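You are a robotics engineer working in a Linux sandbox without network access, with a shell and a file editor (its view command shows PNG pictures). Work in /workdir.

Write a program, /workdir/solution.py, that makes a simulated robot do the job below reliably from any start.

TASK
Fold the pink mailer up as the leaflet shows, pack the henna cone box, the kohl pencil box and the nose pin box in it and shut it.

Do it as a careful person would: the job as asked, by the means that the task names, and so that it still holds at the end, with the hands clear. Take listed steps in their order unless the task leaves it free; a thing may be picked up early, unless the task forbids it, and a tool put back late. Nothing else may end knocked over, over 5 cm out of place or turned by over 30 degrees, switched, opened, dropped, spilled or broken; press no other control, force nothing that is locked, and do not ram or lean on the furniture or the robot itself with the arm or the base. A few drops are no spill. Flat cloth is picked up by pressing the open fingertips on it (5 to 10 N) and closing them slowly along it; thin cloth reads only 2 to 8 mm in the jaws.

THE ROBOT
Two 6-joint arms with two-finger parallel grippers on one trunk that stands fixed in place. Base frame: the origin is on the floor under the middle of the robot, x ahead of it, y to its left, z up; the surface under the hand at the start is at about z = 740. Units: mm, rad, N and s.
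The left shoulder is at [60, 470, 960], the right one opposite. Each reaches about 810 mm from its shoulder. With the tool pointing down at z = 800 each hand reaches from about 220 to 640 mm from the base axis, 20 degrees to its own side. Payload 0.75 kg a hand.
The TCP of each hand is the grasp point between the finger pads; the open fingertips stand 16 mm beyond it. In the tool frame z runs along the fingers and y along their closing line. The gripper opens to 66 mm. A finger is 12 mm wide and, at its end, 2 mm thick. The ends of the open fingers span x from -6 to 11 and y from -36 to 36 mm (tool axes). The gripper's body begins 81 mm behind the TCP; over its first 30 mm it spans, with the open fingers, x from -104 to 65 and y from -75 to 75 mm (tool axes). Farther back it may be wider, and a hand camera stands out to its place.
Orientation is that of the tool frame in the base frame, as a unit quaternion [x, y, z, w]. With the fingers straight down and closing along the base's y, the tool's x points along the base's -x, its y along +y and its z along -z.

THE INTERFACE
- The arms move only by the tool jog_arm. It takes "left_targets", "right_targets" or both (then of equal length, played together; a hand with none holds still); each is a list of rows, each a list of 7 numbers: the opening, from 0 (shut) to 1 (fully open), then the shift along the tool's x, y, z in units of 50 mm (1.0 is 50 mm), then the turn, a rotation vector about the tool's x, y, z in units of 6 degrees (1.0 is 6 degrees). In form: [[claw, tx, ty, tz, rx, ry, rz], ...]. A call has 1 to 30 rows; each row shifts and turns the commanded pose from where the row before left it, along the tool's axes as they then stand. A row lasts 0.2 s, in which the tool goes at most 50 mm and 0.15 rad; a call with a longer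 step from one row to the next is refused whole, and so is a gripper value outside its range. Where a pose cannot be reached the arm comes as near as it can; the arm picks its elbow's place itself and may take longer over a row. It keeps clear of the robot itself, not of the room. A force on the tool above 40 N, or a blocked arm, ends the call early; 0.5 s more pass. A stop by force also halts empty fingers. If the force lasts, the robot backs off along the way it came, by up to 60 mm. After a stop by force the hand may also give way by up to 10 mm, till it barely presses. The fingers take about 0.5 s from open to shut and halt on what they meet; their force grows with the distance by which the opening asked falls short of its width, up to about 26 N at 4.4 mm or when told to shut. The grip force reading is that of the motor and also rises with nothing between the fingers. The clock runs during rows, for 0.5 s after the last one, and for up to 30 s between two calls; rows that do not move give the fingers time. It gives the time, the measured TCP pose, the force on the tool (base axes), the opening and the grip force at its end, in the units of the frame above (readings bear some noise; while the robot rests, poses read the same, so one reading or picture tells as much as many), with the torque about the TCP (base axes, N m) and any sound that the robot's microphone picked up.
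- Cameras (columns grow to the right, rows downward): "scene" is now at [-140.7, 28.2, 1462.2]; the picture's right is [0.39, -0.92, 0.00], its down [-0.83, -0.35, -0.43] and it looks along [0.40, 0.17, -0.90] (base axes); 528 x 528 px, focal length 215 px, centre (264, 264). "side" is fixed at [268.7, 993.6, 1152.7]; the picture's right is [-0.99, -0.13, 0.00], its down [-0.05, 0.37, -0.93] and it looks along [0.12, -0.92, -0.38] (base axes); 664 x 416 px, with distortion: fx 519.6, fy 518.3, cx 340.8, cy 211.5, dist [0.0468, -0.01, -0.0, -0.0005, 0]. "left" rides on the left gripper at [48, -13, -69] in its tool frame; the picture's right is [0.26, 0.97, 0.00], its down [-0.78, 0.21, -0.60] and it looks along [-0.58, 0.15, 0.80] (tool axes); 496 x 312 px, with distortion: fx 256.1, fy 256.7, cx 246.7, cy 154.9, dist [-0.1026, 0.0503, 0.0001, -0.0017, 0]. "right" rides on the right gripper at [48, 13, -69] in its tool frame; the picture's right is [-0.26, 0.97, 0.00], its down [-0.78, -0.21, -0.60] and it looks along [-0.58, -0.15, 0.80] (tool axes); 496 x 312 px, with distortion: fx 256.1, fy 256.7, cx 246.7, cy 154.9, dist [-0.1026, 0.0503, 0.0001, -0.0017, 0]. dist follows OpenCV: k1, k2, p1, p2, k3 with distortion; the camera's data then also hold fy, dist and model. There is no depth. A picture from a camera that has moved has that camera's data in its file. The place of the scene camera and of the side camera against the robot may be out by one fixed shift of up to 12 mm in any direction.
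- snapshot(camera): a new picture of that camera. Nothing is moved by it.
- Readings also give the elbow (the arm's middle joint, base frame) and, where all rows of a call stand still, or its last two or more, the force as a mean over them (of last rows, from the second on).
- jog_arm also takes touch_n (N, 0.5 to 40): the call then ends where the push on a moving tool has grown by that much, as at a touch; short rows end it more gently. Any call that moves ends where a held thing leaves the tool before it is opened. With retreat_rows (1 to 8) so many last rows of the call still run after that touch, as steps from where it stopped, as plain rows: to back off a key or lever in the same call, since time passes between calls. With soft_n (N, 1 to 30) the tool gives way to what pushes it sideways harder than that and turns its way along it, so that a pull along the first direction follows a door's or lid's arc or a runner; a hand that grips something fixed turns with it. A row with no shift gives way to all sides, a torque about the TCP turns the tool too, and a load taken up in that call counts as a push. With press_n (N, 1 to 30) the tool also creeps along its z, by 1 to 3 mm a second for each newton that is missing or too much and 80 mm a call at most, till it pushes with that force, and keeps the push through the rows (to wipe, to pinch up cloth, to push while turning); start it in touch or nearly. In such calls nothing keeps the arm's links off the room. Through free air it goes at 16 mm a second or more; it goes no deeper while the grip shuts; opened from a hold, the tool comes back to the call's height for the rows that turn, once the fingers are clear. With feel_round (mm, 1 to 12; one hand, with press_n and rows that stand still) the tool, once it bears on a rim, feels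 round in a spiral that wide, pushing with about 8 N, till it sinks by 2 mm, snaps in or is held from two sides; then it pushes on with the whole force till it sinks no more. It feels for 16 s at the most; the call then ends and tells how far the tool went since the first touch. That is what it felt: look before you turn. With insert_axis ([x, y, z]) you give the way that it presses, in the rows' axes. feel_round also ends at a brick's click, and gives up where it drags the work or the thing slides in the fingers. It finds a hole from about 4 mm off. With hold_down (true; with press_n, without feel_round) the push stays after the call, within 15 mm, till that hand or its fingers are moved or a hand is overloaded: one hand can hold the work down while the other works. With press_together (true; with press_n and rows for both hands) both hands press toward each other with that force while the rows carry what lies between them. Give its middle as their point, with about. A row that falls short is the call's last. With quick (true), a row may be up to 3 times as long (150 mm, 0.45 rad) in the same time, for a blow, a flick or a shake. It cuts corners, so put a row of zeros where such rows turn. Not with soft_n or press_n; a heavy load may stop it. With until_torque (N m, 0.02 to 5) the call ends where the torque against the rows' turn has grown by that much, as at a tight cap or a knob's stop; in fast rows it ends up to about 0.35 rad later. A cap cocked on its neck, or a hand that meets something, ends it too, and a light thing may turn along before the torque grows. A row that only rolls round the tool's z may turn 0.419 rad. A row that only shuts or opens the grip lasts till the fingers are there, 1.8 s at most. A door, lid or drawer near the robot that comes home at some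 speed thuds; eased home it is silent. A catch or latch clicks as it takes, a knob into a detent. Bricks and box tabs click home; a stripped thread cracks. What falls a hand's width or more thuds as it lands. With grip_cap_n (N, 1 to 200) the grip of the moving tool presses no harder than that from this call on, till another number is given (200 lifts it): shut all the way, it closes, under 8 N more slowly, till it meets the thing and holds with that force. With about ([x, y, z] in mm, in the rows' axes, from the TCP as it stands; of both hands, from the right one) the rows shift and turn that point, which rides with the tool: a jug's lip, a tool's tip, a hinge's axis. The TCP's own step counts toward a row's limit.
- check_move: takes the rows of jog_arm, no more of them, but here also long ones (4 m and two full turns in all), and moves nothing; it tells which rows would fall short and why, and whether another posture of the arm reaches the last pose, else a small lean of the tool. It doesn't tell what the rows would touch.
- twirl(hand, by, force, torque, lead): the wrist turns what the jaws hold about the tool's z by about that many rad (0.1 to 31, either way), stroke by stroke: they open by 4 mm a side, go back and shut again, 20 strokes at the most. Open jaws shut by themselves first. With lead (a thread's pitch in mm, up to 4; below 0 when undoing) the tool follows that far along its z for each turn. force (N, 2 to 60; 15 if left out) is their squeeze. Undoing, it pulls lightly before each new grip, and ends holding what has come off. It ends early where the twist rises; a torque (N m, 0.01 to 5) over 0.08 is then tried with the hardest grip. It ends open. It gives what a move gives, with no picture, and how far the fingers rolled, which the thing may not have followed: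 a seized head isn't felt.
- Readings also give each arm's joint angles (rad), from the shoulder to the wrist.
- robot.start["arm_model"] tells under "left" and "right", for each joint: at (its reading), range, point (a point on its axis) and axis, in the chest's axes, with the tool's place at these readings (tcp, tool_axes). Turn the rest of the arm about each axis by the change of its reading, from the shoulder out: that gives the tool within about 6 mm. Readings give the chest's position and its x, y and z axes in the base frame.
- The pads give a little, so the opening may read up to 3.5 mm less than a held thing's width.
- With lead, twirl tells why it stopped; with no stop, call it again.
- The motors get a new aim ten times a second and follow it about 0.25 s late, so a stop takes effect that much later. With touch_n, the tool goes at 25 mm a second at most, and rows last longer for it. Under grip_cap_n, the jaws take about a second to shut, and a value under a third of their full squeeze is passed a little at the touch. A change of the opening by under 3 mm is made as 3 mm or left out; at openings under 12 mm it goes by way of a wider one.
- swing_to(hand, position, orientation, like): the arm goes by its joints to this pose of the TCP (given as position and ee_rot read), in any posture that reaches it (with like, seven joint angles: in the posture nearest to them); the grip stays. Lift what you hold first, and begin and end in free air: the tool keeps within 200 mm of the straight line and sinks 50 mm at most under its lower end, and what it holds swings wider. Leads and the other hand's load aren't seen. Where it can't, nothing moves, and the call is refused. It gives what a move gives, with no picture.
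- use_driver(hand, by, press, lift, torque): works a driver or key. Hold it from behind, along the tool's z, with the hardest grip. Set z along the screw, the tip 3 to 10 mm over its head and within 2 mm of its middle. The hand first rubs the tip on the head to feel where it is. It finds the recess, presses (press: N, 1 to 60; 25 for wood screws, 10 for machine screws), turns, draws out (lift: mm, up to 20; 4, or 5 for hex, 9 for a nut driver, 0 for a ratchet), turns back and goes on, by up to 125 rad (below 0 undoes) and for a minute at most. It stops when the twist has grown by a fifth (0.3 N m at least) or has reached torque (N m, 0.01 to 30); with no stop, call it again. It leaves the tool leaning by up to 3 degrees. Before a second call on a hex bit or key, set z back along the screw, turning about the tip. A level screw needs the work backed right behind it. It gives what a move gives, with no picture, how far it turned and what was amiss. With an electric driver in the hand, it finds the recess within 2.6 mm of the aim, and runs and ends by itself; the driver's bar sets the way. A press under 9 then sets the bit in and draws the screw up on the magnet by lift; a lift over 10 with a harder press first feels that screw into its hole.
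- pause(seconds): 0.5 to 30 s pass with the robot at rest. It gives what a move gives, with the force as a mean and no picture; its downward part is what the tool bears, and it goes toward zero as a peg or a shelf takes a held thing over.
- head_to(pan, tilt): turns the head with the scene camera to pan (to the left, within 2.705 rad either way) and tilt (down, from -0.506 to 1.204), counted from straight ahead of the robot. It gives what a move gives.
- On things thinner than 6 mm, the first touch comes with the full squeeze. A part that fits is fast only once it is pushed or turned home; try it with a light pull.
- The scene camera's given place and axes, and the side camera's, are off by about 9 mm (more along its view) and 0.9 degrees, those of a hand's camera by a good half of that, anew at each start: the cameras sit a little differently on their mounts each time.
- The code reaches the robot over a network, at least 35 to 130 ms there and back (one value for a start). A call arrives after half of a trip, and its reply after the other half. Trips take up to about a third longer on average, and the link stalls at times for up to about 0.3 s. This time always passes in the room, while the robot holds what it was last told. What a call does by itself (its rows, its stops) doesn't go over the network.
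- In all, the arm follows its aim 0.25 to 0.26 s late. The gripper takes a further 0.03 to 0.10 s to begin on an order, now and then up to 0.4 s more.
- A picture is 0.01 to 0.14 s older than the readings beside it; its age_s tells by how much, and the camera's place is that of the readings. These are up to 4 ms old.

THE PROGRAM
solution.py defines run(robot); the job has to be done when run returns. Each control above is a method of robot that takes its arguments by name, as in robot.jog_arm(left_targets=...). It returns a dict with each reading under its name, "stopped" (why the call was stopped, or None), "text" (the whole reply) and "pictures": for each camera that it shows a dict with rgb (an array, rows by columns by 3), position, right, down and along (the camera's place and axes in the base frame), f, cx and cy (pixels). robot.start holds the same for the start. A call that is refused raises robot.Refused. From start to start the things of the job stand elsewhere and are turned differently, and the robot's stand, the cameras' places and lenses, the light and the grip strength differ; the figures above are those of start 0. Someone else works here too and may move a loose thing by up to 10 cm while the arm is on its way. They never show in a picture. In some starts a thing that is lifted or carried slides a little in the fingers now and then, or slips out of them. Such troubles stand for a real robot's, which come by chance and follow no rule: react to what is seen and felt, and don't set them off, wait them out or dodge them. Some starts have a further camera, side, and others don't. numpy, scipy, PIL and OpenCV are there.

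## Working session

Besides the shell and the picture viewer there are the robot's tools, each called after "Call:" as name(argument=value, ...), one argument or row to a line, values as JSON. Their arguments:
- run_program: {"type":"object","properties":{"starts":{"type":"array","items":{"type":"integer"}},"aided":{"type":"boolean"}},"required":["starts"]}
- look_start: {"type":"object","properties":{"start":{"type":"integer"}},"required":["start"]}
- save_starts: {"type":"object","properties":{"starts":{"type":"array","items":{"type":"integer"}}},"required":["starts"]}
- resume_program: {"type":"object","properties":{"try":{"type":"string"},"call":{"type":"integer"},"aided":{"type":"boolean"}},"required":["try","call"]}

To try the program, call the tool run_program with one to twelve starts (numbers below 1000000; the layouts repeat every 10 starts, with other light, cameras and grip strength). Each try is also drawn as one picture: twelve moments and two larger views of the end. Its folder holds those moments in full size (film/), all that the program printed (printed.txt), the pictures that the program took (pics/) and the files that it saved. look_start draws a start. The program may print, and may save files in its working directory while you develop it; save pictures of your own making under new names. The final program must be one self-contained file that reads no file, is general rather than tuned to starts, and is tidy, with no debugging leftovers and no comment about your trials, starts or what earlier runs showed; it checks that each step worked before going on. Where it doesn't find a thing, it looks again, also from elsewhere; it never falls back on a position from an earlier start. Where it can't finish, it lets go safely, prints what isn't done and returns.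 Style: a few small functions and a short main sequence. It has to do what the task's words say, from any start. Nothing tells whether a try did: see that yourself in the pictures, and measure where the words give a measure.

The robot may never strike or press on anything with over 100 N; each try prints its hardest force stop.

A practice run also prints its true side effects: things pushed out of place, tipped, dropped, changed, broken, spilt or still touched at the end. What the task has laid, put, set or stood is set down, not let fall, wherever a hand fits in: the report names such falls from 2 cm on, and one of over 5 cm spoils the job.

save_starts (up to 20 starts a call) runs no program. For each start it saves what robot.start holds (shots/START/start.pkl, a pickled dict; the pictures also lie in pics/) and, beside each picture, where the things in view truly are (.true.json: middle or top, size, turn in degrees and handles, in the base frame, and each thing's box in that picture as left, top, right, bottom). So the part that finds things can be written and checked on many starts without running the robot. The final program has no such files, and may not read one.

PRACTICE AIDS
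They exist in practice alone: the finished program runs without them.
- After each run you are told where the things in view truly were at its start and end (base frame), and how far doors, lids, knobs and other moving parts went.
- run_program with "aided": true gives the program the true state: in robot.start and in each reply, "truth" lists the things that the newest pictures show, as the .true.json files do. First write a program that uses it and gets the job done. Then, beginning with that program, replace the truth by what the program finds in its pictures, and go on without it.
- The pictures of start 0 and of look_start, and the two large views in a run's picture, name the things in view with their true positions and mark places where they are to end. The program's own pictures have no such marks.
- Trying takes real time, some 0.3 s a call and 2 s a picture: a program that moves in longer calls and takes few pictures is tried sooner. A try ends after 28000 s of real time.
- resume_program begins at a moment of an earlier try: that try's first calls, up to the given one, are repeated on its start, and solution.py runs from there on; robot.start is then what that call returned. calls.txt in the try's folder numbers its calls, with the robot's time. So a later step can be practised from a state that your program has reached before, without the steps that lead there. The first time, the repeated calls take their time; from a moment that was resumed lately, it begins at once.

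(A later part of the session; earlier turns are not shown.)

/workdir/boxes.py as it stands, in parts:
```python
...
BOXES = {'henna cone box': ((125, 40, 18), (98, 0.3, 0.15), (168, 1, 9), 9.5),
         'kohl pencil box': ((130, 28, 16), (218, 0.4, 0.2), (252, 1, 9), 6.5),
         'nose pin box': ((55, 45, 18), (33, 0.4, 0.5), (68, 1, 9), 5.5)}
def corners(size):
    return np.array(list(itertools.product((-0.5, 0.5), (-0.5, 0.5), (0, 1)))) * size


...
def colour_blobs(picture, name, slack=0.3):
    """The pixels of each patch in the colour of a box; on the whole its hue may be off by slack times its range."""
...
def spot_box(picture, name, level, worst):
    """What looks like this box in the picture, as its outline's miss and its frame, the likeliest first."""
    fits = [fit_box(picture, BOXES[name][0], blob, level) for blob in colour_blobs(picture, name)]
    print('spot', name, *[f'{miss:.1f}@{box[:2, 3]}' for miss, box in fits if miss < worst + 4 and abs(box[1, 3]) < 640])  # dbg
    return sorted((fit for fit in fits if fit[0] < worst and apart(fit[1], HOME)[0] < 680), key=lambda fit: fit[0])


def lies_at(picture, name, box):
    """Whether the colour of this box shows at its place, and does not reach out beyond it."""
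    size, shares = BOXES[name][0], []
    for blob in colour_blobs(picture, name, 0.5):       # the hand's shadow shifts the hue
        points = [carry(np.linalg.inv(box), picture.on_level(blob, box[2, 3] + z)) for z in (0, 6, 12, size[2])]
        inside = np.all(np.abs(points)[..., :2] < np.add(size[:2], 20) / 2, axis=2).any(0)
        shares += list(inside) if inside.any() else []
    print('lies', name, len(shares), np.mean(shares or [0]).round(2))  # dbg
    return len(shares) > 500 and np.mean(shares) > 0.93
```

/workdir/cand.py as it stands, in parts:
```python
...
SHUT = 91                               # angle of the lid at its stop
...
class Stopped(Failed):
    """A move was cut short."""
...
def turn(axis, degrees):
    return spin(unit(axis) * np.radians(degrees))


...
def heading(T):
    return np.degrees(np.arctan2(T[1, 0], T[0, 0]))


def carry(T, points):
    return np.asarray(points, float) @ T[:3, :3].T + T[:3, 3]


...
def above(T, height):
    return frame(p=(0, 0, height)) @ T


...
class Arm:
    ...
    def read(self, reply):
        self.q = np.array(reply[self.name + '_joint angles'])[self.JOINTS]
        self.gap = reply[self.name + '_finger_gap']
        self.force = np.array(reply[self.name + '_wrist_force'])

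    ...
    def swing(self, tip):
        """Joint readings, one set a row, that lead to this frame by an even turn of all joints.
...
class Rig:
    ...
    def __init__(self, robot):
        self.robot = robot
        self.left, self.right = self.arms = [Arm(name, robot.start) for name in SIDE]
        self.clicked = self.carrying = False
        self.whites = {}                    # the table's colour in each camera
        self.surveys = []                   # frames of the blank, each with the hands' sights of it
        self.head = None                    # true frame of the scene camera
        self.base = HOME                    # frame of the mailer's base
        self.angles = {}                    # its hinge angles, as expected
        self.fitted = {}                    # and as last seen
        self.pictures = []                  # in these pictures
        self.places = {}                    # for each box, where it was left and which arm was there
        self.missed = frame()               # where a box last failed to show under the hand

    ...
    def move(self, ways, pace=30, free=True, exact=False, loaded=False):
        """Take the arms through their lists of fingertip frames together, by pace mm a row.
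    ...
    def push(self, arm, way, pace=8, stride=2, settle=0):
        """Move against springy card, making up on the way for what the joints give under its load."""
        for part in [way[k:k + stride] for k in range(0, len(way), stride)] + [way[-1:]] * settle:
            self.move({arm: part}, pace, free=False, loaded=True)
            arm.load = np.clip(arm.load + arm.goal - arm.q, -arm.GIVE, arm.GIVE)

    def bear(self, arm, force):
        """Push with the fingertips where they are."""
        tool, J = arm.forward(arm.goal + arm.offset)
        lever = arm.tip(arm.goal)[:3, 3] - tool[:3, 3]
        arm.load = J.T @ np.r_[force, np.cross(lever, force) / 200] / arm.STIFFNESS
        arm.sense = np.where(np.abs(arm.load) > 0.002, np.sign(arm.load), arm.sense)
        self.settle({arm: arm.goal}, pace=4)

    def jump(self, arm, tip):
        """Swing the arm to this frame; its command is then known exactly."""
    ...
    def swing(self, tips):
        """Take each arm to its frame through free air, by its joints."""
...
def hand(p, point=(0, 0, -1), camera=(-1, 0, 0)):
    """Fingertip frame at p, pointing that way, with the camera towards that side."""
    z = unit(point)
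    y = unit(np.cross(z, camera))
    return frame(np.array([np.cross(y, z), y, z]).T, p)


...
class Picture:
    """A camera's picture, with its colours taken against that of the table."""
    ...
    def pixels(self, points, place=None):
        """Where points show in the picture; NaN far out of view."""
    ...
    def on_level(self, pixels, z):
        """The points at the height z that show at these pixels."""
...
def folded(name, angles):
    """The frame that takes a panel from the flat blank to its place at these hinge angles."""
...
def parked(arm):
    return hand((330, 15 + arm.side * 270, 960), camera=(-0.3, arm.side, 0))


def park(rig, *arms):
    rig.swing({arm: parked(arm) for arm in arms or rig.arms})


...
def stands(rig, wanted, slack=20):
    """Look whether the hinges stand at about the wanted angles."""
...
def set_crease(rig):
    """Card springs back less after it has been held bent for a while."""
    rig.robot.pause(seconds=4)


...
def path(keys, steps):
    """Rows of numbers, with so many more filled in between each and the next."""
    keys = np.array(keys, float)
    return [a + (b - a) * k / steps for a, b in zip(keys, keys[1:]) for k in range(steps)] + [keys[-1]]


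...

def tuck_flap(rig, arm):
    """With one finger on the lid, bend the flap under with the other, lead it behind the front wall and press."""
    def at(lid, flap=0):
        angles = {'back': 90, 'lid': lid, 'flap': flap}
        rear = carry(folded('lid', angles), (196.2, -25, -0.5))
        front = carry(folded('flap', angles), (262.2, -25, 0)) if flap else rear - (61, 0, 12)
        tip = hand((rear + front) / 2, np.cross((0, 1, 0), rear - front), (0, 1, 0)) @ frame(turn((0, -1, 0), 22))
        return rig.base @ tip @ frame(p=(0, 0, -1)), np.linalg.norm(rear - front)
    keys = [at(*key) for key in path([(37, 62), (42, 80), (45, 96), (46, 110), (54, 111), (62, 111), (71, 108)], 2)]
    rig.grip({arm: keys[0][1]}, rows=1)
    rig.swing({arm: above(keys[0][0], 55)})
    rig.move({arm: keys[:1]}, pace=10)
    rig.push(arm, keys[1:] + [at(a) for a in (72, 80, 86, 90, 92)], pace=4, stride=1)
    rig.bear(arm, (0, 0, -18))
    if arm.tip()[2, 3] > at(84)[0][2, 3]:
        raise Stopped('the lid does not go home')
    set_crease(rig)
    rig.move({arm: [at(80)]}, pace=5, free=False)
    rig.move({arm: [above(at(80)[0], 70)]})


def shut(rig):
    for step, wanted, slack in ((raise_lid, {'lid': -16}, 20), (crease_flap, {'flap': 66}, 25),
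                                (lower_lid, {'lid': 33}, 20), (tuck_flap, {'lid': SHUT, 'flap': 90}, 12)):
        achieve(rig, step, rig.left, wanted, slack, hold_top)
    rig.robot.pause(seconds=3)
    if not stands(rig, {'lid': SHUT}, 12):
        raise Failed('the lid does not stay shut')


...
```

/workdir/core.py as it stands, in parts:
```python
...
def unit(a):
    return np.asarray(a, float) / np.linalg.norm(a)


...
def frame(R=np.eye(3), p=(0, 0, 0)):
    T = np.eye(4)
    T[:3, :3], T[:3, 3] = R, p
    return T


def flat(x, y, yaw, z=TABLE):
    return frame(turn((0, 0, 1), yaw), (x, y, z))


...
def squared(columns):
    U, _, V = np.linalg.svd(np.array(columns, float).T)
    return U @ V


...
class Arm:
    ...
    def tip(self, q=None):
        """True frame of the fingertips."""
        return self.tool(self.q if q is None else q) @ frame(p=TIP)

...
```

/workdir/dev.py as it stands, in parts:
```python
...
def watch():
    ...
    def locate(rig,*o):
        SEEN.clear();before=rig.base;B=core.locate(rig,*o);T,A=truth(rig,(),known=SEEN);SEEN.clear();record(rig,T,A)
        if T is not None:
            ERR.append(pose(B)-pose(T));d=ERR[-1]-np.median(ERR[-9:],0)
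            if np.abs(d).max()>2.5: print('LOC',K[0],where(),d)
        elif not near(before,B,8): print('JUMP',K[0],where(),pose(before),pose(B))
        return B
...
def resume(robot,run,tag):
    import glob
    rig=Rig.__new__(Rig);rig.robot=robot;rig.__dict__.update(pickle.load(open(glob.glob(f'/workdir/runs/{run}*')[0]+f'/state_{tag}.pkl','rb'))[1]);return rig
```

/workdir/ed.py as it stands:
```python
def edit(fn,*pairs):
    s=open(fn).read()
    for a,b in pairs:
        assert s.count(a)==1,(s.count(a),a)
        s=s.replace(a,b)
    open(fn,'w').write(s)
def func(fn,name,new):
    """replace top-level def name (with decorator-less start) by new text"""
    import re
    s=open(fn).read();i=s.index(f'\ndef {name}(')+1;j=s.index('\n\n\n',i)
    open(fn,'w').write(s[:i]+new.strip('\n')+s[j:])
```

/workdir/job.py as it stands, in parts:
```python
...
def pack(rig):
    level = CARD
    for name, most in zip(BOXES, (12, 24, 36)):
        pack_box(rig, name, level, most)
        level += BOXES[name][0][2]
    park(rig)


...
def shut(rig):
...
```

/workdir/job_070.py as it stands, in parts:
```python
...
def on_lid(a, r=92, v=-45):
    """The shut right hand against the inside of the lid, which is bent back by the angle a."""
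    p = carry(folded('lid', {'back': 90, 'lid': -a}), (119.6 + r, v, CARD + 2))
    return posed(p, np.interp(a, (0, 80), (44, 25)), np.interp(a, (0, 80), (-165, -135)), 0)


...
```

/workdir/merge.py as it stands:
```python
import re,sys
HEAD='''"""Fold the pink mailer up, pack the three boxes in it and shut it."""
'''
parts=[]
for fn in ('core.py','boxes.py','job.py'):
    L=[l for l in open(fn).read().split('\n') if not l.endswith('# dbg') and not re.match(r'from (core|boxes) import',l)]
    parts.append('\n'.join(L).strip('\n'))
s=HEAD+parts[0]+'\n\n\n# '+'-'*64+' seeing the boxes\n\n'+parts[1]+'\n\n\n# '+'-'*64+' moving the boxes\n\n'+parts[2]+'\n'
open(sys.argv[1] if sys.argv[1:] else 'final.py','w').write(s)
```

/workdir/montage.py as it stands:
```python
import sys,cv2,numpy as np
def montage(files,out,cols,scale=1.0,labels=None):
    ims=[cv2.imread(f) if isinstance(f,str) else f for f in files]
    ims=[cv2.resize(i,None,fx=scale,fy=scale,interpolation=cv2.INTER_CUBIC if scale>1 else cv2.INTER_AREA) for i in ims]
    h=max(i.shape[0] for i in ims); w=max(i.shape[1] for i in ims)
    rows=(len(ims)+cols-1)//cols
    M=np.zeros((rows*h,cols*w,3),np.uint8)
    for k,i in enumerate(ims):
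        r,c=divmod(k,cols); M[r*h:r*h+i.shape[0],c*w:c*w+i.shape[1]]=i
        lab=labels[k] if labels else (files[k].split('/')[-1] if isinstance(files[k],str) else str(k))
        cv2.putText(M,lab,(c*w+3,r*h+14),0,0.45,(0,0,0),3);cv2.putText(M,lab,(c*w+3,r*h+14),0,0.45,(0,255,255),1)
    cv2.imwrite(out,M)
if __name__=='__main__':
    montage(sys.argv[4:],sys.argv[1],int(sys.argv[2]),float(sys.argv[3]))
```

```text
truly, parts that move: pink mailer left lid wing turns from 90 (shut) to 0 (open) degrees: 0 at the start, 0 to 157.3 on the way, 90.6 at the end; pink mailer left back ear turns from 90 (shut) to 0 (open) degrees: 0 at the start, 0 to 153.4 on the way, 89.5 at the end; pink mailer lid turns from 90 (shut) to 0 (open) degrees: -0 at the start, -97.7 to 91.4 on the way, 91.3 at the end; pink mailer left wall top turns from 90 (shut) to 0 (open) degrees: 0 at the start, -3.9 to 94.4 on the way, 90.9 at the end; pink mailer left outer wall turns from 90 (shut) to 0 (open) degrees: -0 at the start, -0 to 93.7 on the way, 89.6 at the end; pink mailer left inner wall turns from 90 (shut) to 0 (open) degrees: 0 at the start, 0 to 139.1 on the way, 88.5 at the end; pink mailer back wall turns from 90 (shut) to 0 (open) degrees: -0 at the start, -0 to 91.2 on the way, 91.1 at the end; pink mailer tuck flap turns from 90 (shut) to 0 (open) degrees: -0 at the start, -0 to 113.5 on the way, 88.3 at the end
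The mailer is folded, packed and shut.

start 110: the program ran to its end; ended at 1970 s after 1132 calls; force stops 0; side effects: none; picture: runs/102_start110/film.png
truly, at the start (base frame, mm): pink mailer middle [354.0, 168.0, 741.0], turned -71.0 degrees; henna cone box middle [319.0, 473.0, 749.0], turned 151.0 degrees; pink mailer inside top [357.0, 169.0, 743.0], turned -71.0 degrees; kohl pencil box middle [429.0, -138.0, 748.0], turned -61.0 degrees; nose pin box middle [543.0, -104.0, 749.0], turned -55.0 degrees; pink mailer right inner wall middle [417.0, -21.0, 741.0], turned to 0.0 degrees (shut 90.0, open 0.0); pink mailer right wall top middle [406.0, 12.0, 741.0], turned to 0.0 degrees (shut 90.0, open 0.0); pink mailer right front ear middle [310.0, 27.0, 741.0], turned to -0.0 degrees (shut 90.0, open 0.0); pink mailer right outer wall middle [395.0, 45.0, 741.0], turned to -0.0 degrees (shut 90.0, open 0.0); pink mailer left back ear middle [397.0, 309.0, 741.0], turned to 0.0 degrees (shut 90.0, open 0.0); pink mailer right back ear middle [474.0, 82.0, 741.0], turned to 0.0 degrees (shut 90.0, open 0.0); pink mailer left outer wall middle [312.0, 291.0, 741.0], turned to -0.0 degrees (shut 90.0, open 0.0); pink mailer left lid wing middle [484.0, 328.0, 741.0], turned to 0.0 degrees (shut 90.0, open 0.0); pink mailer left wall top middle [301.0, 324.0, 741.0], turned to 0.0 degrees (shut 90.0, open 0.0); pink mailer front wall middle [270.0, 140.0, 741.0], turned to 0.0 degrees (shut 90.0, open 0.0); pink mailer left inner wall middle [290.0, 357.0, 741.0], turned to 0.0 degrees (shut 90.0, open 0.0)
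truly, at the end (base frame, mm): pink mailer middle [367.0, 20.0, 741.0], turned -90.0 degrees; henna cone box middle [364.0, 23.0, 752.0], turned 90.0 degrees; pink mailer inside top [371.0, 20.0, 743.0], turned -90.0 degrees; kohl pencil box middle [363.0, 17.0, 769.0], turned 91.0 degrees; nose pin box middle [366.0, 19.0, 786.0], turned -95.0 degrees; pink mailer left wall top middle [366.0, 115.0, 804.0], turned to 91.5 degrees (shut 90.0, open 0.0); scrap tray middle [373.0, -320.0, 751.0], turned -90.0 degrees; pink mailer right wall top middle [367.0, -75.0, 804.0], turned to 93.5 degrees (shut 90.0, open 0.0); pink mailer left outer wall middle [366.0, 118.0, 773.0], turned to 89.6 degrees (shut 90.0, open 0.0); pink mailer left front ear middle [334.0, 115.0, 772.0], turned to 89.5 degrees (shut 90.0, open 0.0); pink mailer left lid wing middle [367.0, 107.0, 779.0], turned to 89.8 degrees (shut 90.0, open 0.0); pink mailer right outer wall middle [367.0, -79.0, 773.0], turned to 89.6 degrees (shut 90.0, open 0.0); pink mailer right front ear middle [335.0, -75.0, 772.0], turned to 89.5 degrees (shut 90.0, open 0.0); pink mailer left inner wall middle [366.0, 111.0, 773.0], turned to 87.8 degrees (shut 90.0, open 0.0); pink mailer right lid wing middle [368.0, -67.0, 779.0], turned to 89.7 degrees (shut 90.0, open 0.0); pink mailer right inner wall middle [367.0, -72.0, 773.0], turned to 85.8 degrees (shut 90.0, open 0.0)
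truly, parts that move: pink mailer right inner wall turns from 90 (shut) to 0 (open) degrees: 0 at the start, 0 to 139.6 on the way, 85.8 at the end; pink mailer right wall top turns from 90 (shut) to 0 (open) degrees: 0 at the start, -3.8 to 95 on the way, 93.5 at the end; pink mailer right front ear turns from 90 (shut) to 0 (open) degrees: -0 at the start, -14.6 to 142.6 on the way, 89.5 at the end; pink mailer right outer wall turns from 90 (shut) to 0 (open) degrees: -0 at the start, -0 to 90.5 on the way, 89.6 at the end; pink mailer left back ear turns from 90 (shut) to 0 (open) degrees: 0 at the start, 0 to 155.1 on the way, 89.5 at the end; pink mailer right back ear turns from 90 (shut) to 0 (open) degrees: 0 at the start, 0 to 157.3 on the way, 89.5 at the end; pink mailer left outer wall turns from 90 (shut) to 0 (open) degrees: -0 at the start, -0 to 90.9 on the way, 89.6 at the end; pink mailer left lid wing turns from 90 (shut) to 0 (open) degrees: 0 at the start, 0 to 155.8 on the way, 89.8 at the end
The mailer is folded, packed and shut.
```

```bash
cd /workdir; cmp solution.py sol_102.py; python - <<'E'
import glob
run='runs/102_start103'
n={int(f.split('/')[-1].split('_')[0]):f for f in glob.glob(run+'/pics/*.png')}
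print([(k,n[k].split('_')[-1][0]) for k in sorted(n) if k>780 and k-1 not in n and k+1 not in n])
print([(k,n[k].split('_')[-1][0]) for k in sorted(n) if 820<k<960])
print(sorted(n)[-12:])
E
```

```text
[(816, 's'), (868, 'l'), (873, 'l'), (899, 'l'), (903, 'l'), (908, 'l'), (917, 'l'), (922, 'l'), (931, 'l'), (936, 'l'), (962, 'l'), (970, 'r'), (975, 'r'), (1001, 'r'), (1009, 'r'), (1014, 'r'), (1040, 'r'), (1044, 's'), (1071, 's'), (1111, 's'), (1143, 's')]
[(823, 's'), (824, 'l'), (825, 'r'), (828, 's'), (829, 'l'), (830, 'r'), (834, 's'), (835, 'l'), (836, 'r'), (858, 's'), (859, 'l'), (860, 'r'), (862, 's'), (863, 'l'), (864, 'r'), (868, 'l'), (873, 'l'), (880, 's'), (881, 'l'), (882, 'r'), (893, 's'), (894, 'l'), (895, 'r'), (899, 'l'), (903, 'l'), (908, 'l'), (911, 's'), (912, 'l'), (913, 'r'), (917, 'l'), (922, 'l'), (925, 's'), (926, 'l'), (927, 'r'), (931, 'l'), (936, 'l'), (943, 's'), (944, 'l'), (945, 'r'), (956, 's'), (957, 'l'), (958, 'r')]
[1139, 1140, 1143, 1150, 1151, 1152, 1183, 1184, 1185, 1187, 1188, 1189]
```

View /workdir/runs/102_start103/film.png

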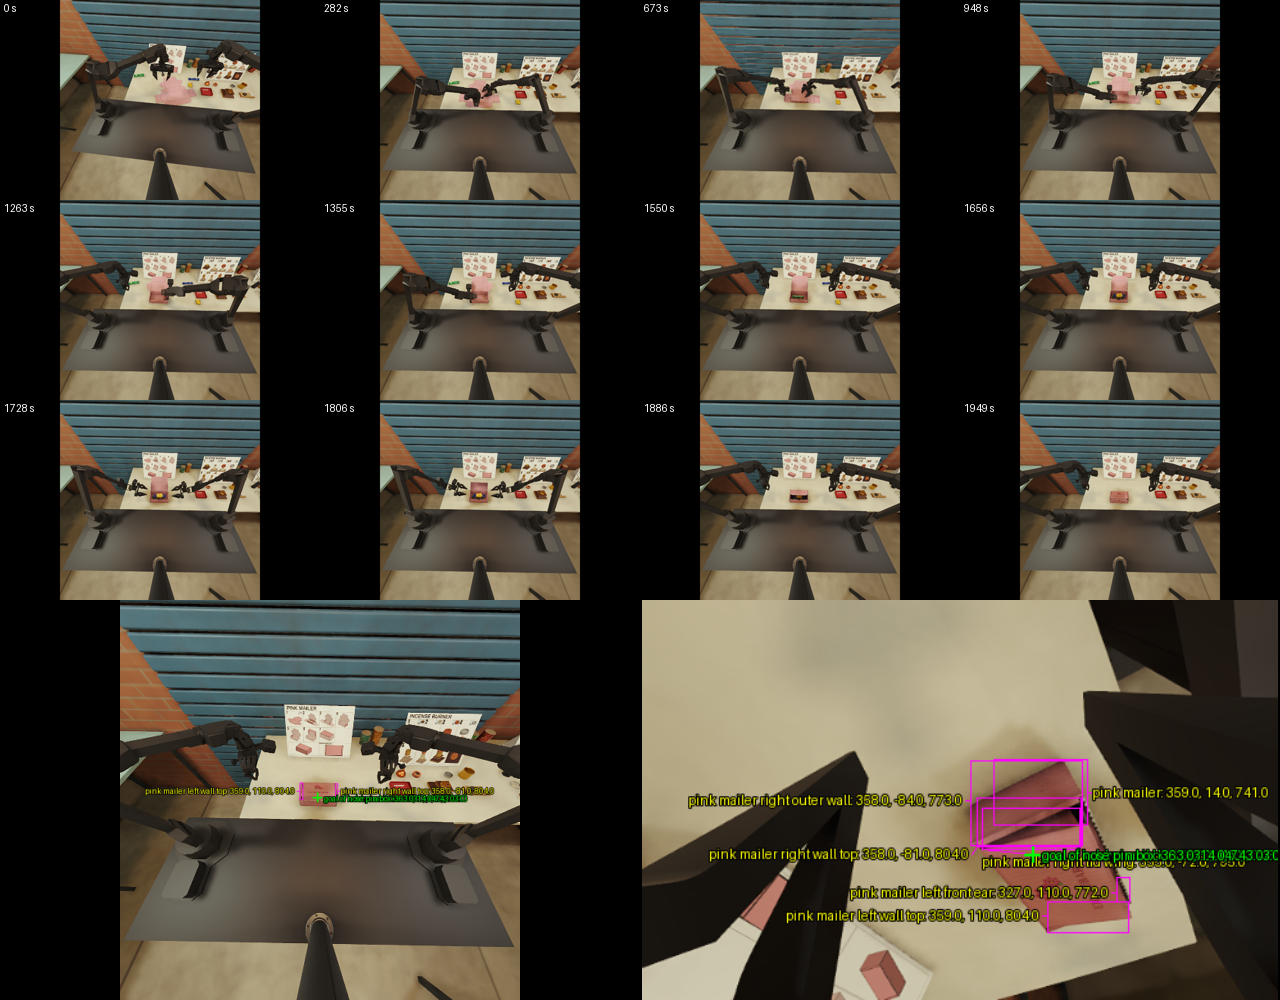

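```bash
cd /workdir && P=runs/102_start103/pics; python montage.py /tmp/m.png 3 0.85 $P/868_left.png $P/873_left.png $P/881_left.png $P/899_left.png $P/903_left.png $P/908_left.png $P/917_left.png $P/922_left.png $P/931_left.png $P/936_left.png $P/944_left.png $P/962_left.png; sed -n '/^def measure/,/^def /p;/^def locate/,/^def /p' core.py; grep -n "SHUT" core.py
```

```text
def locate(rig, *other_angles):
    """Look for the mailer, folded as expected or else to the other angles; gives the frame of its base."""
    downward = [arm for arm in rig.arms if (arm.tool(arm.q) @ arm.mount)[2, 2] < -0.1]
    rig.pictures = pictures = [rig.look(arm) for arm in (None, *downward)]
    pinched = any(arm.gap > arm.opening + 1 and arm.tip()[2, 3] < TABLE + 50 for arm in rig.arms)
    tries = []
    for angles in (rig.angles, *other_angles):
        elsewhere = [] if pinched else [spot_mailer(pictures[0], rig.base, angles, range(-36, 37, 4))[1]]
        for base in (rig.base, *elsewhere):
            fit = fit_mailer(pictures, base, angles)
            tries.append((agreement(pictures, *fit) - 8 * bool(tries), fit))
    rig.base, rig.fitted = max(tries, key=lambda fit: fit[0])[1]
    return rig.base


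def measure(rig, hinge):
def measure(rig, hinge):
    """The angle of a hinge in the last pictures, however far it is from the expected one."""
    def score(angle):
        return agreement(rig.pictures, rig.base, {**rig.fitted, hinge: angle}) - 0.08 * abs(angle - rig.fitted[hinge])
    angles = rig.fitted[hinge] + np.arange(-120, 121, 10)
    least, most = (-70, SHUT) if hinge == 'lid' else (-25, 160)
    best = max((rig.fitted[hinge], *angles[(angles > least) & (angles < most)]), key=score)
    if best != rig.fitted[hinge]:
        rig.angles[hinge] = best
        rig.base, rig.fitted = fit_mailer(rig.pictures, rig.base, rig.angles)
    return rig.fitted[hinge]


# ---------------------------------------------------------------- calibration

def fit_camera(picture, blank, reaches, doubt):
15:SHUT = 91                               # angle of the lid at its stop
640:    stops = [SHUT if name == 'lid' else np.inf for name in ('x', 'y', 'yaw', *HINGES)]
697:    least, most = (-70, SHUT) if hinge == 'lid' else (-25, 160)
```

View /tmp/m.png

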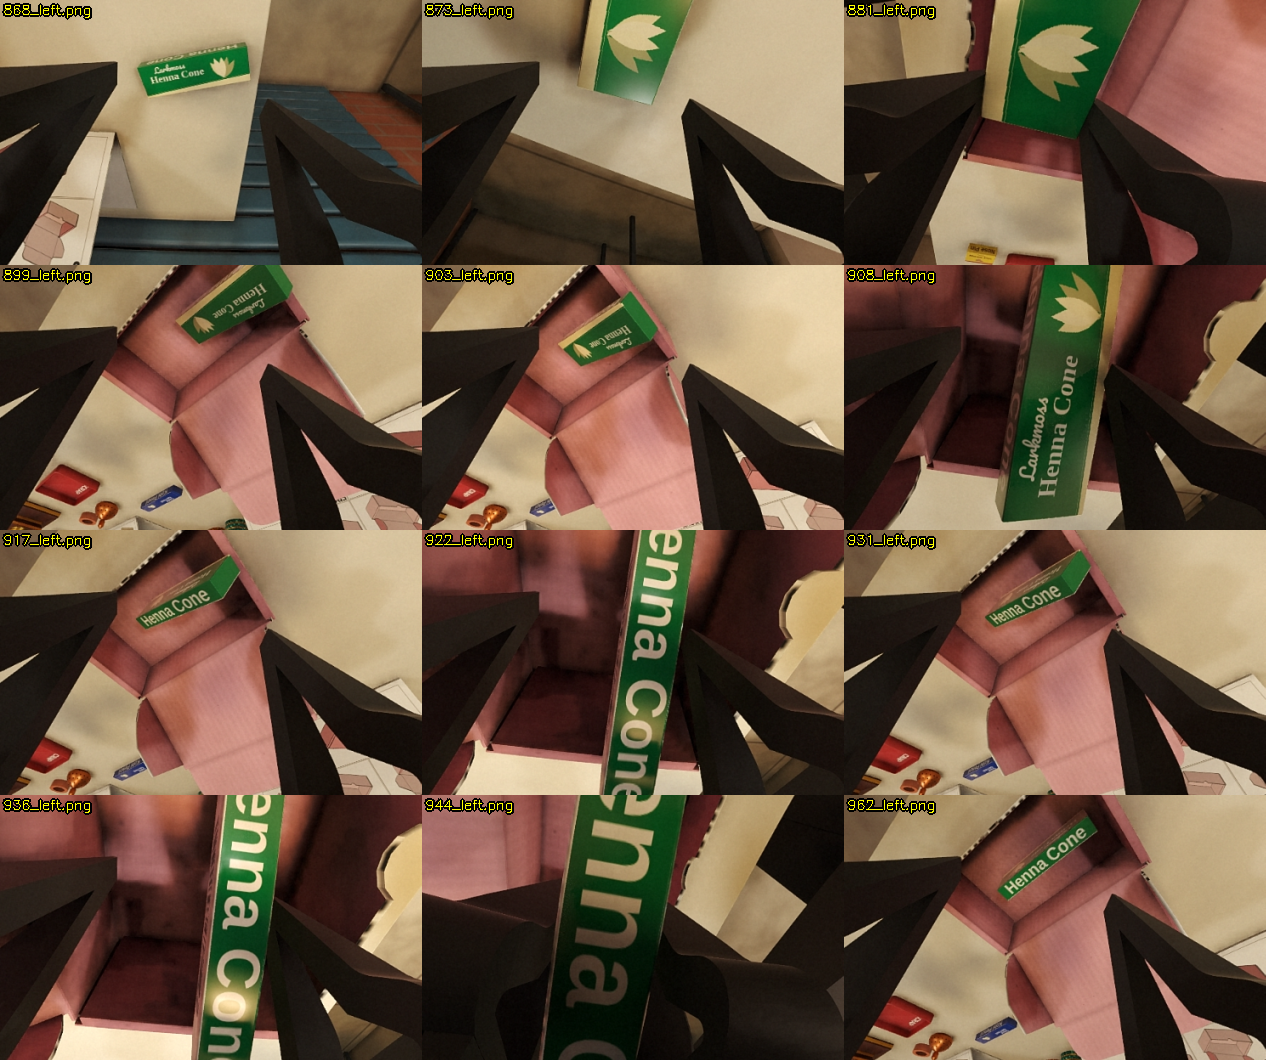

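```bash
cd /workdir && cat > t38.py <<'E'
import json,glob,sys,cv2,numpy as np,sol_102 as S
from montage import montage
np.set_printoptions(precision=1,suppress=True)
def load(f,white=None):
    d=json.load(open(f[:-4]+'.json')); d['rgb']=cv2.imread(f)[...,::-1].copy()
    return S.Picture(d,white)
num=lambda p:int(p.split('/')[-1].split('_')[0])
def white(run,cam): return load(sorted([g for g in glob.glob(f'{run}/pics/*_{cam}.png') if num(g)>0],key=num)[0]).white
n0='henna cone box'
if __name__=='__main__':
  ims=[];labs=[]
  for run in ('runs/102_start103','runs/101_start93','runs/102_start104'):
    n={num(f):f for f in glob.glob(run+'/pics/*.png')}
    ks=[k for k in sorted(n) if k>780 and 'left' in n[k] and k-1 not in n and k+1 not in n][:2]
    held=[k for k in sorted(n) if k>ks[1] and 'left' in n[k]][0]
    w=white(run,'left'); a,b,c=(load(n[k],w) for k in (*ks,held))
    m,box=S.spot_box(a,n0,740,30)[0]; print(run,ks,round(m,1),box[:2,3],round(S.heading(box)))
    blob=max(S.colour_blobs(b,n0,.5),key=len)
    P=S.carry(np.linalg.inv(box),b.on_level(blob,758)); print('  hover: extent in box frame',P.min(0),P.max(0),'camera',S.carry(np.linalg.inv(box),b.place[:3,3]))
    for k,p in zip((*ks,held),(a,b,c)):
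        im=cv2.imread(n[k])
        if p is not c:
            for t in np.linspace(-.5,.5,26):
                for q in p.pixels(S.carry(box,[(125*t,20,18),(125*t,-20,18),(62.5,40*t,18),(-62.5,40*t,18)])):
                    if np.isfinite(q).all(): cv2.circle(im,tuple(int(v) for v in q),1,(0,0,255),-1)
        ims.append(im);labs.append(f'{run[-3:]} {k}')
  montage(ims,'/tmp/m.png',3,0.85,labs)
E
python t38.py
```

```text
runs/102_start103 [868, 873] 4.0 [586.2 349.9] 106
  hover: extent in box frame [-43.  -21.9  18. ] [ 5.5  9.7 18. ] camera [-50.3 -16.4 114. ]
runs/101_start93 [850, 855] 4.0 [592.5 360.1] 105
  hover: extent in box frame [-54.2  -8.7  18. ] [54.5 25.4 18. ] camera [-61.6  -8.1 116.4]
runs/102_start104 [819, 824] 3.9 [569.7 321.5] 115
  hover: extent in box frame [-50.7 -17.1  18. ] [53.5 16.7 18. ] camera [ 59.7   5.4 115.1]
```

View /tmp/m.png

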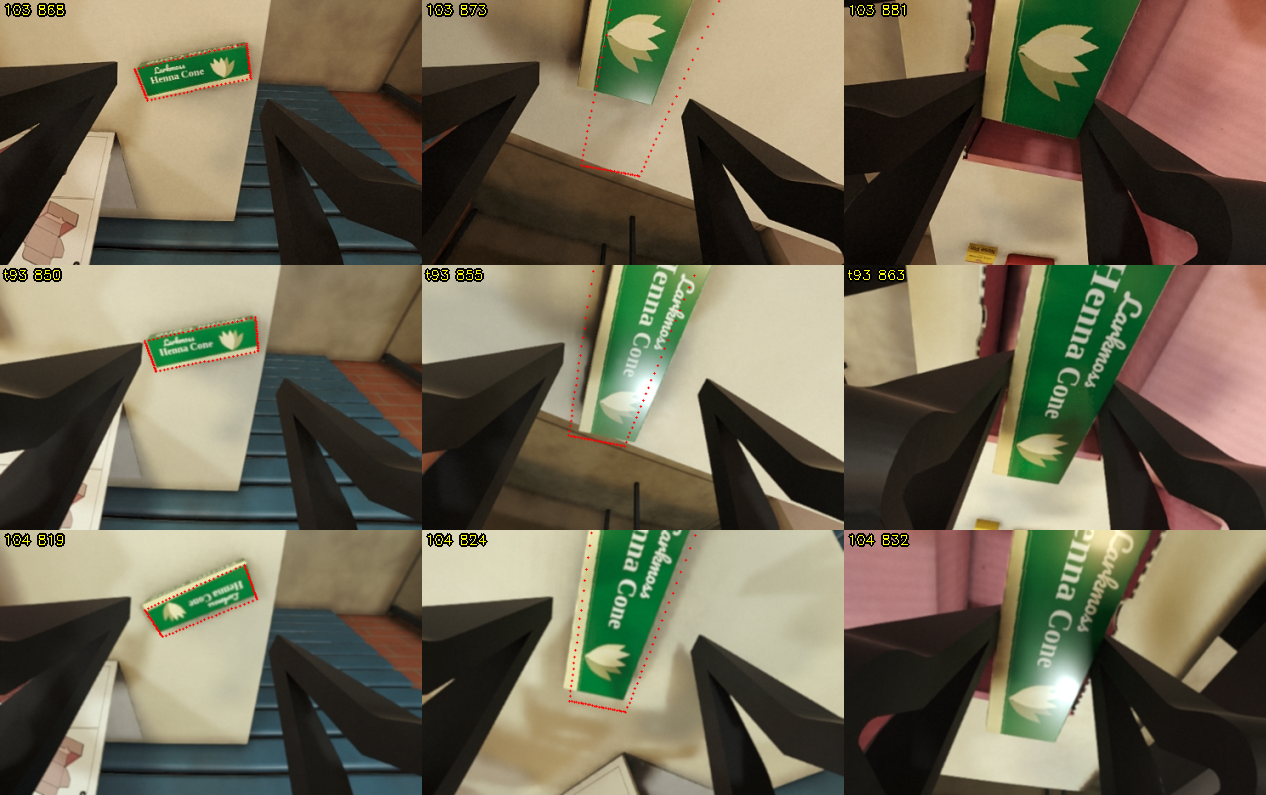

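```bash
cd /workdir && grep -n "^class .*(" core.py; grep -n "^TIP\|^JAW" core.py; cat > t39.py <<'E'
from t38 import *
from multiprocessing import Pool
MOUNT={'left':S.frame(S.squared([[0.26,0.97,0],[-0.78,0.21,-0.6],[-0.58,0.15,0.8]]),(48,-13,-69)),
       'right':S.frame(S.squared([[-0.26,0.97,0],[-0.78,-0.21,-0.6],[-0.58,-0.15,0.8]]),(48,13,-69))}
def one(run):
    n={num(f):f for f in glob.glob(run+'/pics/*.png') if num(f)>0}
    single=[k for k in sorted(n) if k>40 and 'scene' not in n[k] and k-1 not in n and k+1 not in n]
    W={c:white(run,c) for c in MOUNT}; out=[]
    for k0,k in zip(single,single[1:]):
        cam=n[k].split('_')[-1][:-4]; b=load(n[k],W[cam])
        if b.place[2,3]>900 or k-k0>7: continue
        a=load(n[k0],W[cam]); tip=b.place@np.linalg.inv(MOUNT[cam])@S.frame(p=S.TIP)
        fits=[(np.linalg.norm(f[1][:2,3]-tip[:2,3]),nm,f[1]) for nm in S.BOXES for f in S.spot_box(a,nm,740,10)]
        if not fits: continue
        _,nm,box=min(fits,key=lambda f:f[0]); size=S.BOXES[nm][0]
        def over(p,box):
            away=S.unit(-S.carry(np.linalg.inv(box),p.place[:3,3])*(1,1,0)); r=-99
            for blob in S.colour_blobs(p,nm,.5):
                P=S.carry(np.linalg.inv(box),p.on_level(blob,box[2,3]+size[2]))
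                if np.all(np.abs(P[:,:2])<np.add(size[:2],20)/2,axis=1).any(): r=max(r,(P@away).max()-(S.corners(size)@away).max())
            return round(float(r))
        held=[j for j in range(k+6,k+12) if j in n and cam in n[j] and k>700]
        h=None
        if held:
            c=load(n[held[0]],W[cam]); t=c.place@np.linalg.inv(MOUNT[cam])@S.frame(p=S.TIP)
            if abs(t[1,3]-15)<60:
                x=S.unit(t[:3,1]*(1,1,0)); h=over(c,S.flat(t[0,3],t[1,3],np.degrees(np.arctan2(x[1],x[0]))+90,t[2,3]-6))
        out.append((run.split('start')[1],k,nm[:4],over(b,box),h,held[:1]))
    return out
if __name__=='__main__':
    runs=sorted(sum([glob.glob(f'runs/{r}_*') for r in ('088','090','094','101','102')],[]))
    R=sum(Pool(2).map(one,runs),[])
    for nm in ('henn','kohl','nose'):
        r=[x for x in R if x[2]==nm]
        print(nm,'hover',sorted(x[3] for x in r)); print(nm,'held',sorted(x[4] for x in r if x[4] is not None))
        m=np.median([x[4] for x in r if x[4] is not None])
        print([x for x in r if x[4] is not None and abs(x[4]-m)>12])
E
python t39.py
```

```text
22:class Failed(Exception):
26:class Stopped(Failed):
30:class Slipped(Stopped):
14:JAW = 66.0
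16:TIP = np.array([3.7, 0.0, 16.0])        # middle of the fingertips in the tool frame
henn hover [-99, -63, -59, -25, -15, -14, -14, -14, -13, -13, -12, -12, -11, -11, -11, -10, -10, -10, -9, -9, -8, -8, -8, -8, -8, -8, -7, -7, -7, -6, -6, -6, -6, -5, -5, -5, -4, -4, -4, -3, -3, -2, -1, -1, -1, -1, 0, 0, 0, 0, 1, 2, 3, 4, 8, 16, 25, 161, 186]
henn held [-69, -68, -53, -50, -39, -27, -16, -16, -14, -13, -13, -12, -12, -12, -12, -9, -8, -8, -7, -7, -5, -5, -5, -4, -2, -2, -1, -1, 1, 1, 2, 2, 2, 3, 4, 5, 5, 7, 7, 8, 8, 8, 9, 9, 9, 11, 11, 12, 16, 16, 18, 23, 27]
[('67', 976, 'henn', -7, -16, [984]), ('72', 908, 'henn', 0, 23, [916]), ('77', 971, 'henn', -11, -27, [979]), ('80', 1014, 'henn', -1, 16, [1022]), ('80', 1045, 'henn', -14, -68, [1053]), ('80', 1072, 'henn', -10, -69, [1080]), ('80', 1099, 'henn', -15, 16, [1107]), ('97', 896, 'henn', -8, -14, [904]), ('98', 882, 'henn', 16, 18, [890]), ('99', 902, 'henn', -8, -16, [910]), ('102', 875, 'henn', 1, 27, [883]), ('103', 873, 'henn', -63, -53, [881]), ('103', 936, 'henn', 25, -50, [944]), ('105', 904, 'henn', -8, 12, [912]), ('109', 890, 'henn', -4, -39, [898])]
kohl hover [-99, -21, -18, -17, -17, -16, -15, -14, -14, -14, -13, -13, -12, -12, -12, -12, -11, -11, -10, -10, -10, -9, -9, -9, -9, -9, -9, -9, -8, -8, -8, -8, -6, -6, -6, -6, -6, -6, -6, -6, -5, -5, -5, -5, -5, -5, -4, -4, -4, -3, -3, -3, -3, -3, -3, -2, -2, -2, -2, -2, -2, -1, -1, -1, -1, -1, 0, 0, 0, 1, 1, 1, 1, 1, 1, 2, 2, 2, 3, 3, 4, 4, 8, 8, 10, 12, 13]
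kohl held [-34, -29, -15, -12, -11, -9, -8, -7, -7, -6, -5, -5, -5, -5, -4, -4, -4, -3, -3, -3, -3, -2, -2, -2, -1, -1, -1, 0, 0, 0, 0, 0, 2, 3, 4, 5, 5, 5, 6, 9, 10, 10, 11, 12, 13, 13, 14, 28, 34]
[('60', 1183, 'kohl', -6, 13, [1192]), ('70', 896, 'kohl', 1, 13, [905]), ('90', 1027, 'kohl', -5, -29, [1036]), ('97', 935, 'kohl', -14, -15, [944]), ('98', 921, 'kohl', 12, 14, [930]), ('99', 941, 'kohl', -9, -34, [950]), ('100', 909, 'kohl', 1, 12, [918]), ('104', 863, 'kohl', 3, 34, [872]), ('110', 926, 'kohl', 8, 28, [935])]
nose hover [-99, -64, -26, -25, -25, -16, -15, -14, -14, -14, -14, -14, -13, -13, -13, -13, -12, -12, -12, -12, -11, -11, -11, -10, -10, -9, -9, -9, -8, -8, -8, -8, -8, -8, -8, -8, -8, -7, -7, -7, -7, -6, -6, -6, -6, -6, -5, -5, -5, -5, -5, -4, -4, -4, -4, -4, -4, -4, -4, -4, -4, -4, -3, -3, -3, -3, -3, -3, -3, -3, -3, -3, -2, -2, -2, -2, -2, -2, -2, -2, -2, -2, -2, -2, -1, -1, -1, -1, -1, -1, -1, 0, 0, 0, 0, 0, 1, 1, 2, 2, 2, 2, 4, 4, 4, 4, 5, 6, 7, 7, 7, 10]
nose held [-18, -14, -10, -10, -10, -9, -8, -6, -6, -5, -5, -5, -5, -4, -4, -4, -3, -3, -3, -3, -2, -2, -1, -1, -1, -1, -1, -1, 0, 0, 0, 1, 1, 2, 2, 2, 2, 2, 3, 3, 4, 5, 6, 6, 6, 8, 9, 9, 19]
[('73', 978, 'nose', 0, -18, [987]), ('97', 974, 'nose', -2, -14, [983]), ('110', 989, 'nose', 4, 19, [998])]
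```

```bash
cd /workdir && python - <<'E'
from ed import edit
edit('boxes.py',
('''    """Whether the colour of this box shows at its place, and does not reach out beyond it."""
    size, shares = BOXES[name][0], []
''','''    """Whether the colour of this box fills its place up to the far end, and does not reach out beyond it."""
    size, shares, reach = BOXES[name][0], [], -np.inf
    away = unit(carry(np.linalg.inv(box), picture.place[:3, 3]) * (-1, -1, 0))
'''),
("""        shares += list(inside) if inside.any() else []
    print('lies', name, len(shares), np.mean(shares or [0]).round(2))  # dbg
    return len(shares) > 500 and np.mean(shares) > 0.93
""","""        if inside.any():
            shares, reach = [*shares, *inside], max(reach, *points[-1] @ away)
    print('lies', name, len(shares), np.mean(shares or [0]).round(2), round(reach - max(corners(size) @ away), 1))  # dbg
    return len(shares) > 500 and np.mean(shares) > 0.93 and abs(reach - max(corners(size) @ away)) < 15
"""))
edit('core.py',
("""        self.clicked = self.carrying = False
""","""        self.clicked = self.carrying = self.lid_home = False
"""))
edit('job.py',
('''def tuck_flap(rig, arm):
    """With one finger on the lid, bend the flap under with the other, lead it behind the front wall and press."""
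    def at(lid, flap=0):
        angles = {'back': 90, 'lid': lid, 'flap': flap}
        rear = carry(folded('lid', angles), (196.2, -25, -0.5))
        front = carry(folded('flap', angles), (262.2, -25, 0)) if flap else rear - (61, 0, 12)
        tip = hand((rear + front) / 2, np.cross((0, 1, 0), rear - front), (0, 1, 0)) @ frame(turn((0, -1, 0), 22))
        return rig.base @ tip @ frame(p=(0, 0, -1)), np.linalg.norm(rear - front)
    keys = [at(*key) for key in path([(37, 62), (42, 80), (45, 96), (46, 110), (54, 111), (62, 111), (71, 108)], 2)]
''','''def on_lid(rig, lid, flap=0):
    """The hand and its opening, with one fingertip on the lid and the other on the flap, or else in front of it."""
    angles = {'back': 90, 'lid': lid, 'flap': flap}
    rear = carry(folded('lid', angles), (196.2, -25, -0.5))
    front = carry(folded('flap', angles), (262.2, -25, 0)) if flap else rear - (61, 0, 12)
    tip = hand((rear + front) / 2, np.cross((0, 1, 0), rear - front), (0, 1, 0)) @ frame(turn((0, -1, 0), 22))
    return rig.base @ tip @ frame(p=(0, 0, -1)), np.linalg.norm(rear - front)


def press_lid(rig, arm):
    """Press the lid down, and feel whether it goes home."""
    rig.push(arm, [on_lid(rig, a) for a in (72, 80, 86, 90, 92)], pace=4, stride=1)
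    rig.bear(arm, (0, 0, -18))
    rig.lid_home = arm.tip()[2, 3] < on_lid(rig, 84)[0][2, 3]
    print('home', arm.tip()[2, 3] - on_lid(rig, 84)[0][2, 3], arm.force)  # dbg
    if not rig.lid_home:
        raise Stopped('the lid does not go home')
    set_crease(rig)
    rig.move({arm: [on_lid(rig, 80)]}, pace=5, free=False)
    rig.move({arm: [above(on_lid(rig, 80)[0], 70)]})


def tuck_flap(rig, arm):
    """With one finger on the lid, bend the flap under with the other, lead it behind the front wall and press."""
    angles = path([(37, 62), (42, 80), (45, 96), (46, 110), (54, 111), (62, 111), (71, 108)], 2)
    keys = [on_lid(rig, lid, flap) for lid, flap in angles]
'''),
("""    rig.push(arm, keys[1:] + [at(a) for a in (72, 80, 86, 90, 92)], pace=4, stride=1)
    rig.bear(arm, (0, 0, -18))
    if arm.tip()[2, 3] > at(84)[0][2, 3]:
        raise Stopped('the lid does not go home')
    set_crease(rig)
    rig.move({arm: [at(80)]}, pace=5, free=False)
    rig.move({arm: [above(at(80)[0], 70)]})
""","""    rig.push(arm, keys[1:], pace=4, stride=1)
    press_lid(rig, arm)
"""),
("""    rig.robot.pause(seconds=3)
    if not stands(rig, {'lid': SHUT}, 12):""","""    if not rig.lid_home:                    # pictures do not tell a lid that is just ajar from a shut one
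        rig.swing({rig.left: above(on_lid(rig, 72)[0], 55)})
        press_lid(rig, rig.left)
        park(rig)
    rig.robot.pause(seconds=3)
    if not stands(rig, {'lid': SHUT}, 12):"""))
E
python merge.py cand.py; awk 'length>120' cand.py; cat devsol.py; sed -n '/^def resume/,$p' dev.py; cat runs/099_start80/solution.py | head -40; ls runs/095_start80 runs/09[6-9]*  | head -60; cat > t40.py <<'E'
from t38 import *
import cand
for run,ks in (('runs/102_start103',(868,873)),('runs/101_start93',(850,855)),('runs/102_start104',(819,824))):
    w=white(run,'left'); a,b=(load(f'{run}/pics/{k}_left.png',w) for k in ks); box=S.spot_box(a,n0,740,30)[0][1]
    print(run,S.lies_at(b,n0,box),cand.lies_at(b,n0,box))
E
python t40.py
```

```text
import sys; sys.path.insert(0,'/workdir')
import dev, job
def run(robot):
    dev.watch(); job.run(robot)
def resume(robot,run,tag):
    import glob
    rig=Rig.__new__(Rig);rig.robot=robot;rig.__dict__.update(pickle.load(open(glob.glob(f'/workdir/runs/{run}*')[0]+f'/state_{tag}.pkl','rb'))[1]);return rig
import sys; sys.path.insert(0,'/workdir')
import dev, job, pickle, glob
from job import *
def run(robot):
    dev.watch()
    rig=dev.resume(robot,'095_start80','pack');early=dev.resume(robot,'095_start80','lay_out')
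    for arm,e in zip(rig.arms,early.arms): arm.lag=e.lag;arm.read(robot.start);arm.goal=arm.q;rig.jump(arm,above(parked(arm),20))
    park(rig);job.locate(rig)
    shut(rig)
runs/095_start80:
calls.txt
film
film.png
log.txt
pics
printed.txt
s001_==_get_ready_side.jpg
s002_==_lay_out_side.jpg
s003_over_side.jpg
s004_over_side.jpg
s005_over_side.jpg
s006_over_side.jpg
s007_over_side.jpg
s008_over_side.jpg
s009_over_side.jpg
s010_over_side.jpg
s011_==_fold_front_and_ears_side.jpg
s012_over_side.jpg
s013_over_side.jpg
s014_==_prep_side.jpg
s015_closed_side.jpg
s016_over_side.jpg
s017_press34_True_side.jpg
s018_==_left_side.jpg
s019_over_side.jpg
s020_closed_side.jpg
s021_press39_True_side.jpg
s022_press34_True_side.jpg
s023_press39_True_side.jpg
s024_==_fold_walls_side.jpg
s025_over_side.jpg
s026_over_side.jpg
s027_==_fold_wings_side.jpg
s028_==_pack_side.jpg
s029_==_raise_lid_side.jpg
s030_over_side.jpg
s031_==_crease_flap_side.jpg
s032_over_side.jpg
s033_==_lower_lid_side.jpg
s034_flap1_side.jpg
s035_flap5_side.jpg
s036_flap9_side.jpg
s037_over_side.jpg
s038_==_tuck_flap_side.jpg
s039_==_shut_side.jpg
solution.py
state_crease_flap.pkl
state_fold_front_and_ears.pkl
state_fold_walls.pkl
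state_fold_wings.pkl
state_get_ready.pkl
state_lay_out.pkl
state_left.pkl
state_lower_lid.pkl
state_pack.pkl
state_prep.pkl
state_raise_lid.pkl
state_shut.pkl
state_tuck_flap.pkl
runs/102_start103 True False
runs/101_start93 True True
runs/102_start104 True True
```

```bash
cd /workdir && python - <<'E'
from ed import edit
edit('job.py',
("""    keys = [on_lid(rig, lid, flap) for lid, flap in angles]
""","""    keys, rig.lid_home = [on_lid(rig, lid, flap) for lid, flap in angles], False
"""))
E
python merge.py sol_104.py; cat runs/098_start80/solution.py | head -12; cat > solution.py <<'E'
import sys; sys.path.insert(0,'/workdir')
import dev, job, pickle, glob
from job import *
def run(robot):
    dev.watch()
    rig=dev.resume(robot,'095_start80','fold_wings');early=dev.resume(robot,'095_start80','lay_out')
    rig.missed=frame();rig.lid_home=False
    for arm,e in zip(rig.arms,early.arms): arm.lag=e.lag;arm.read(robot.start);arm.goal=arm.q;rig.jump(arm,above(parked(arm),20))
    park(rig);job.locate(rig)
    wrong={'henna cone box':[45,-25],'kohl pencil box':[-30,30],'nose pin box':[22]}
    find=job.find_box
    def stale(rig,name):
        arm,box=find(rig,name)
        d=wrong[name].pop(0) if wrong[name] else 0
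        job.print('SHIFT',name,d)
        return arm,box@frame(p=(d,0,0))
    job.find_box=stale
    press,cut=job.press_lid,[1]
    def short(rig,arm):
        if cut:
            cut.pop();rig.push(arm,[on_lid(rig,a) for a in (72,80)],pace=4,stride=1);raise Stopped('test')
        job.print('SECOND PRESS');press(rig,arm)
    job.press_lid=short
    job.pack(rig);job.shut(rig);print('done')
E
```

```text
import sys; sys.path.insert(0,'/workdir')
import dev, job, pickle, glob
from job import *
def run(robot):
    dev.watch()
    rig=dev.resume(robot,'095_start80','fold_wings')
    jog=Rig.jog
    def j(rig,rows,**o):
        r=jog(rig,rows,**o);t=rig.reply['text']
        print(rig.reply['clock'],{a.name[0]:len(v) for a,v in rows.items()},((rig.left.goal-rig.left.q)*1000).round(),'|',t[:t.index('clock')][:400].replace('\n',' '),file=open('text.txt','a'));return r
    Rig.jog=j
    for arm in rig.arms: rig.jump(arm,above(parked(arm),20))
```

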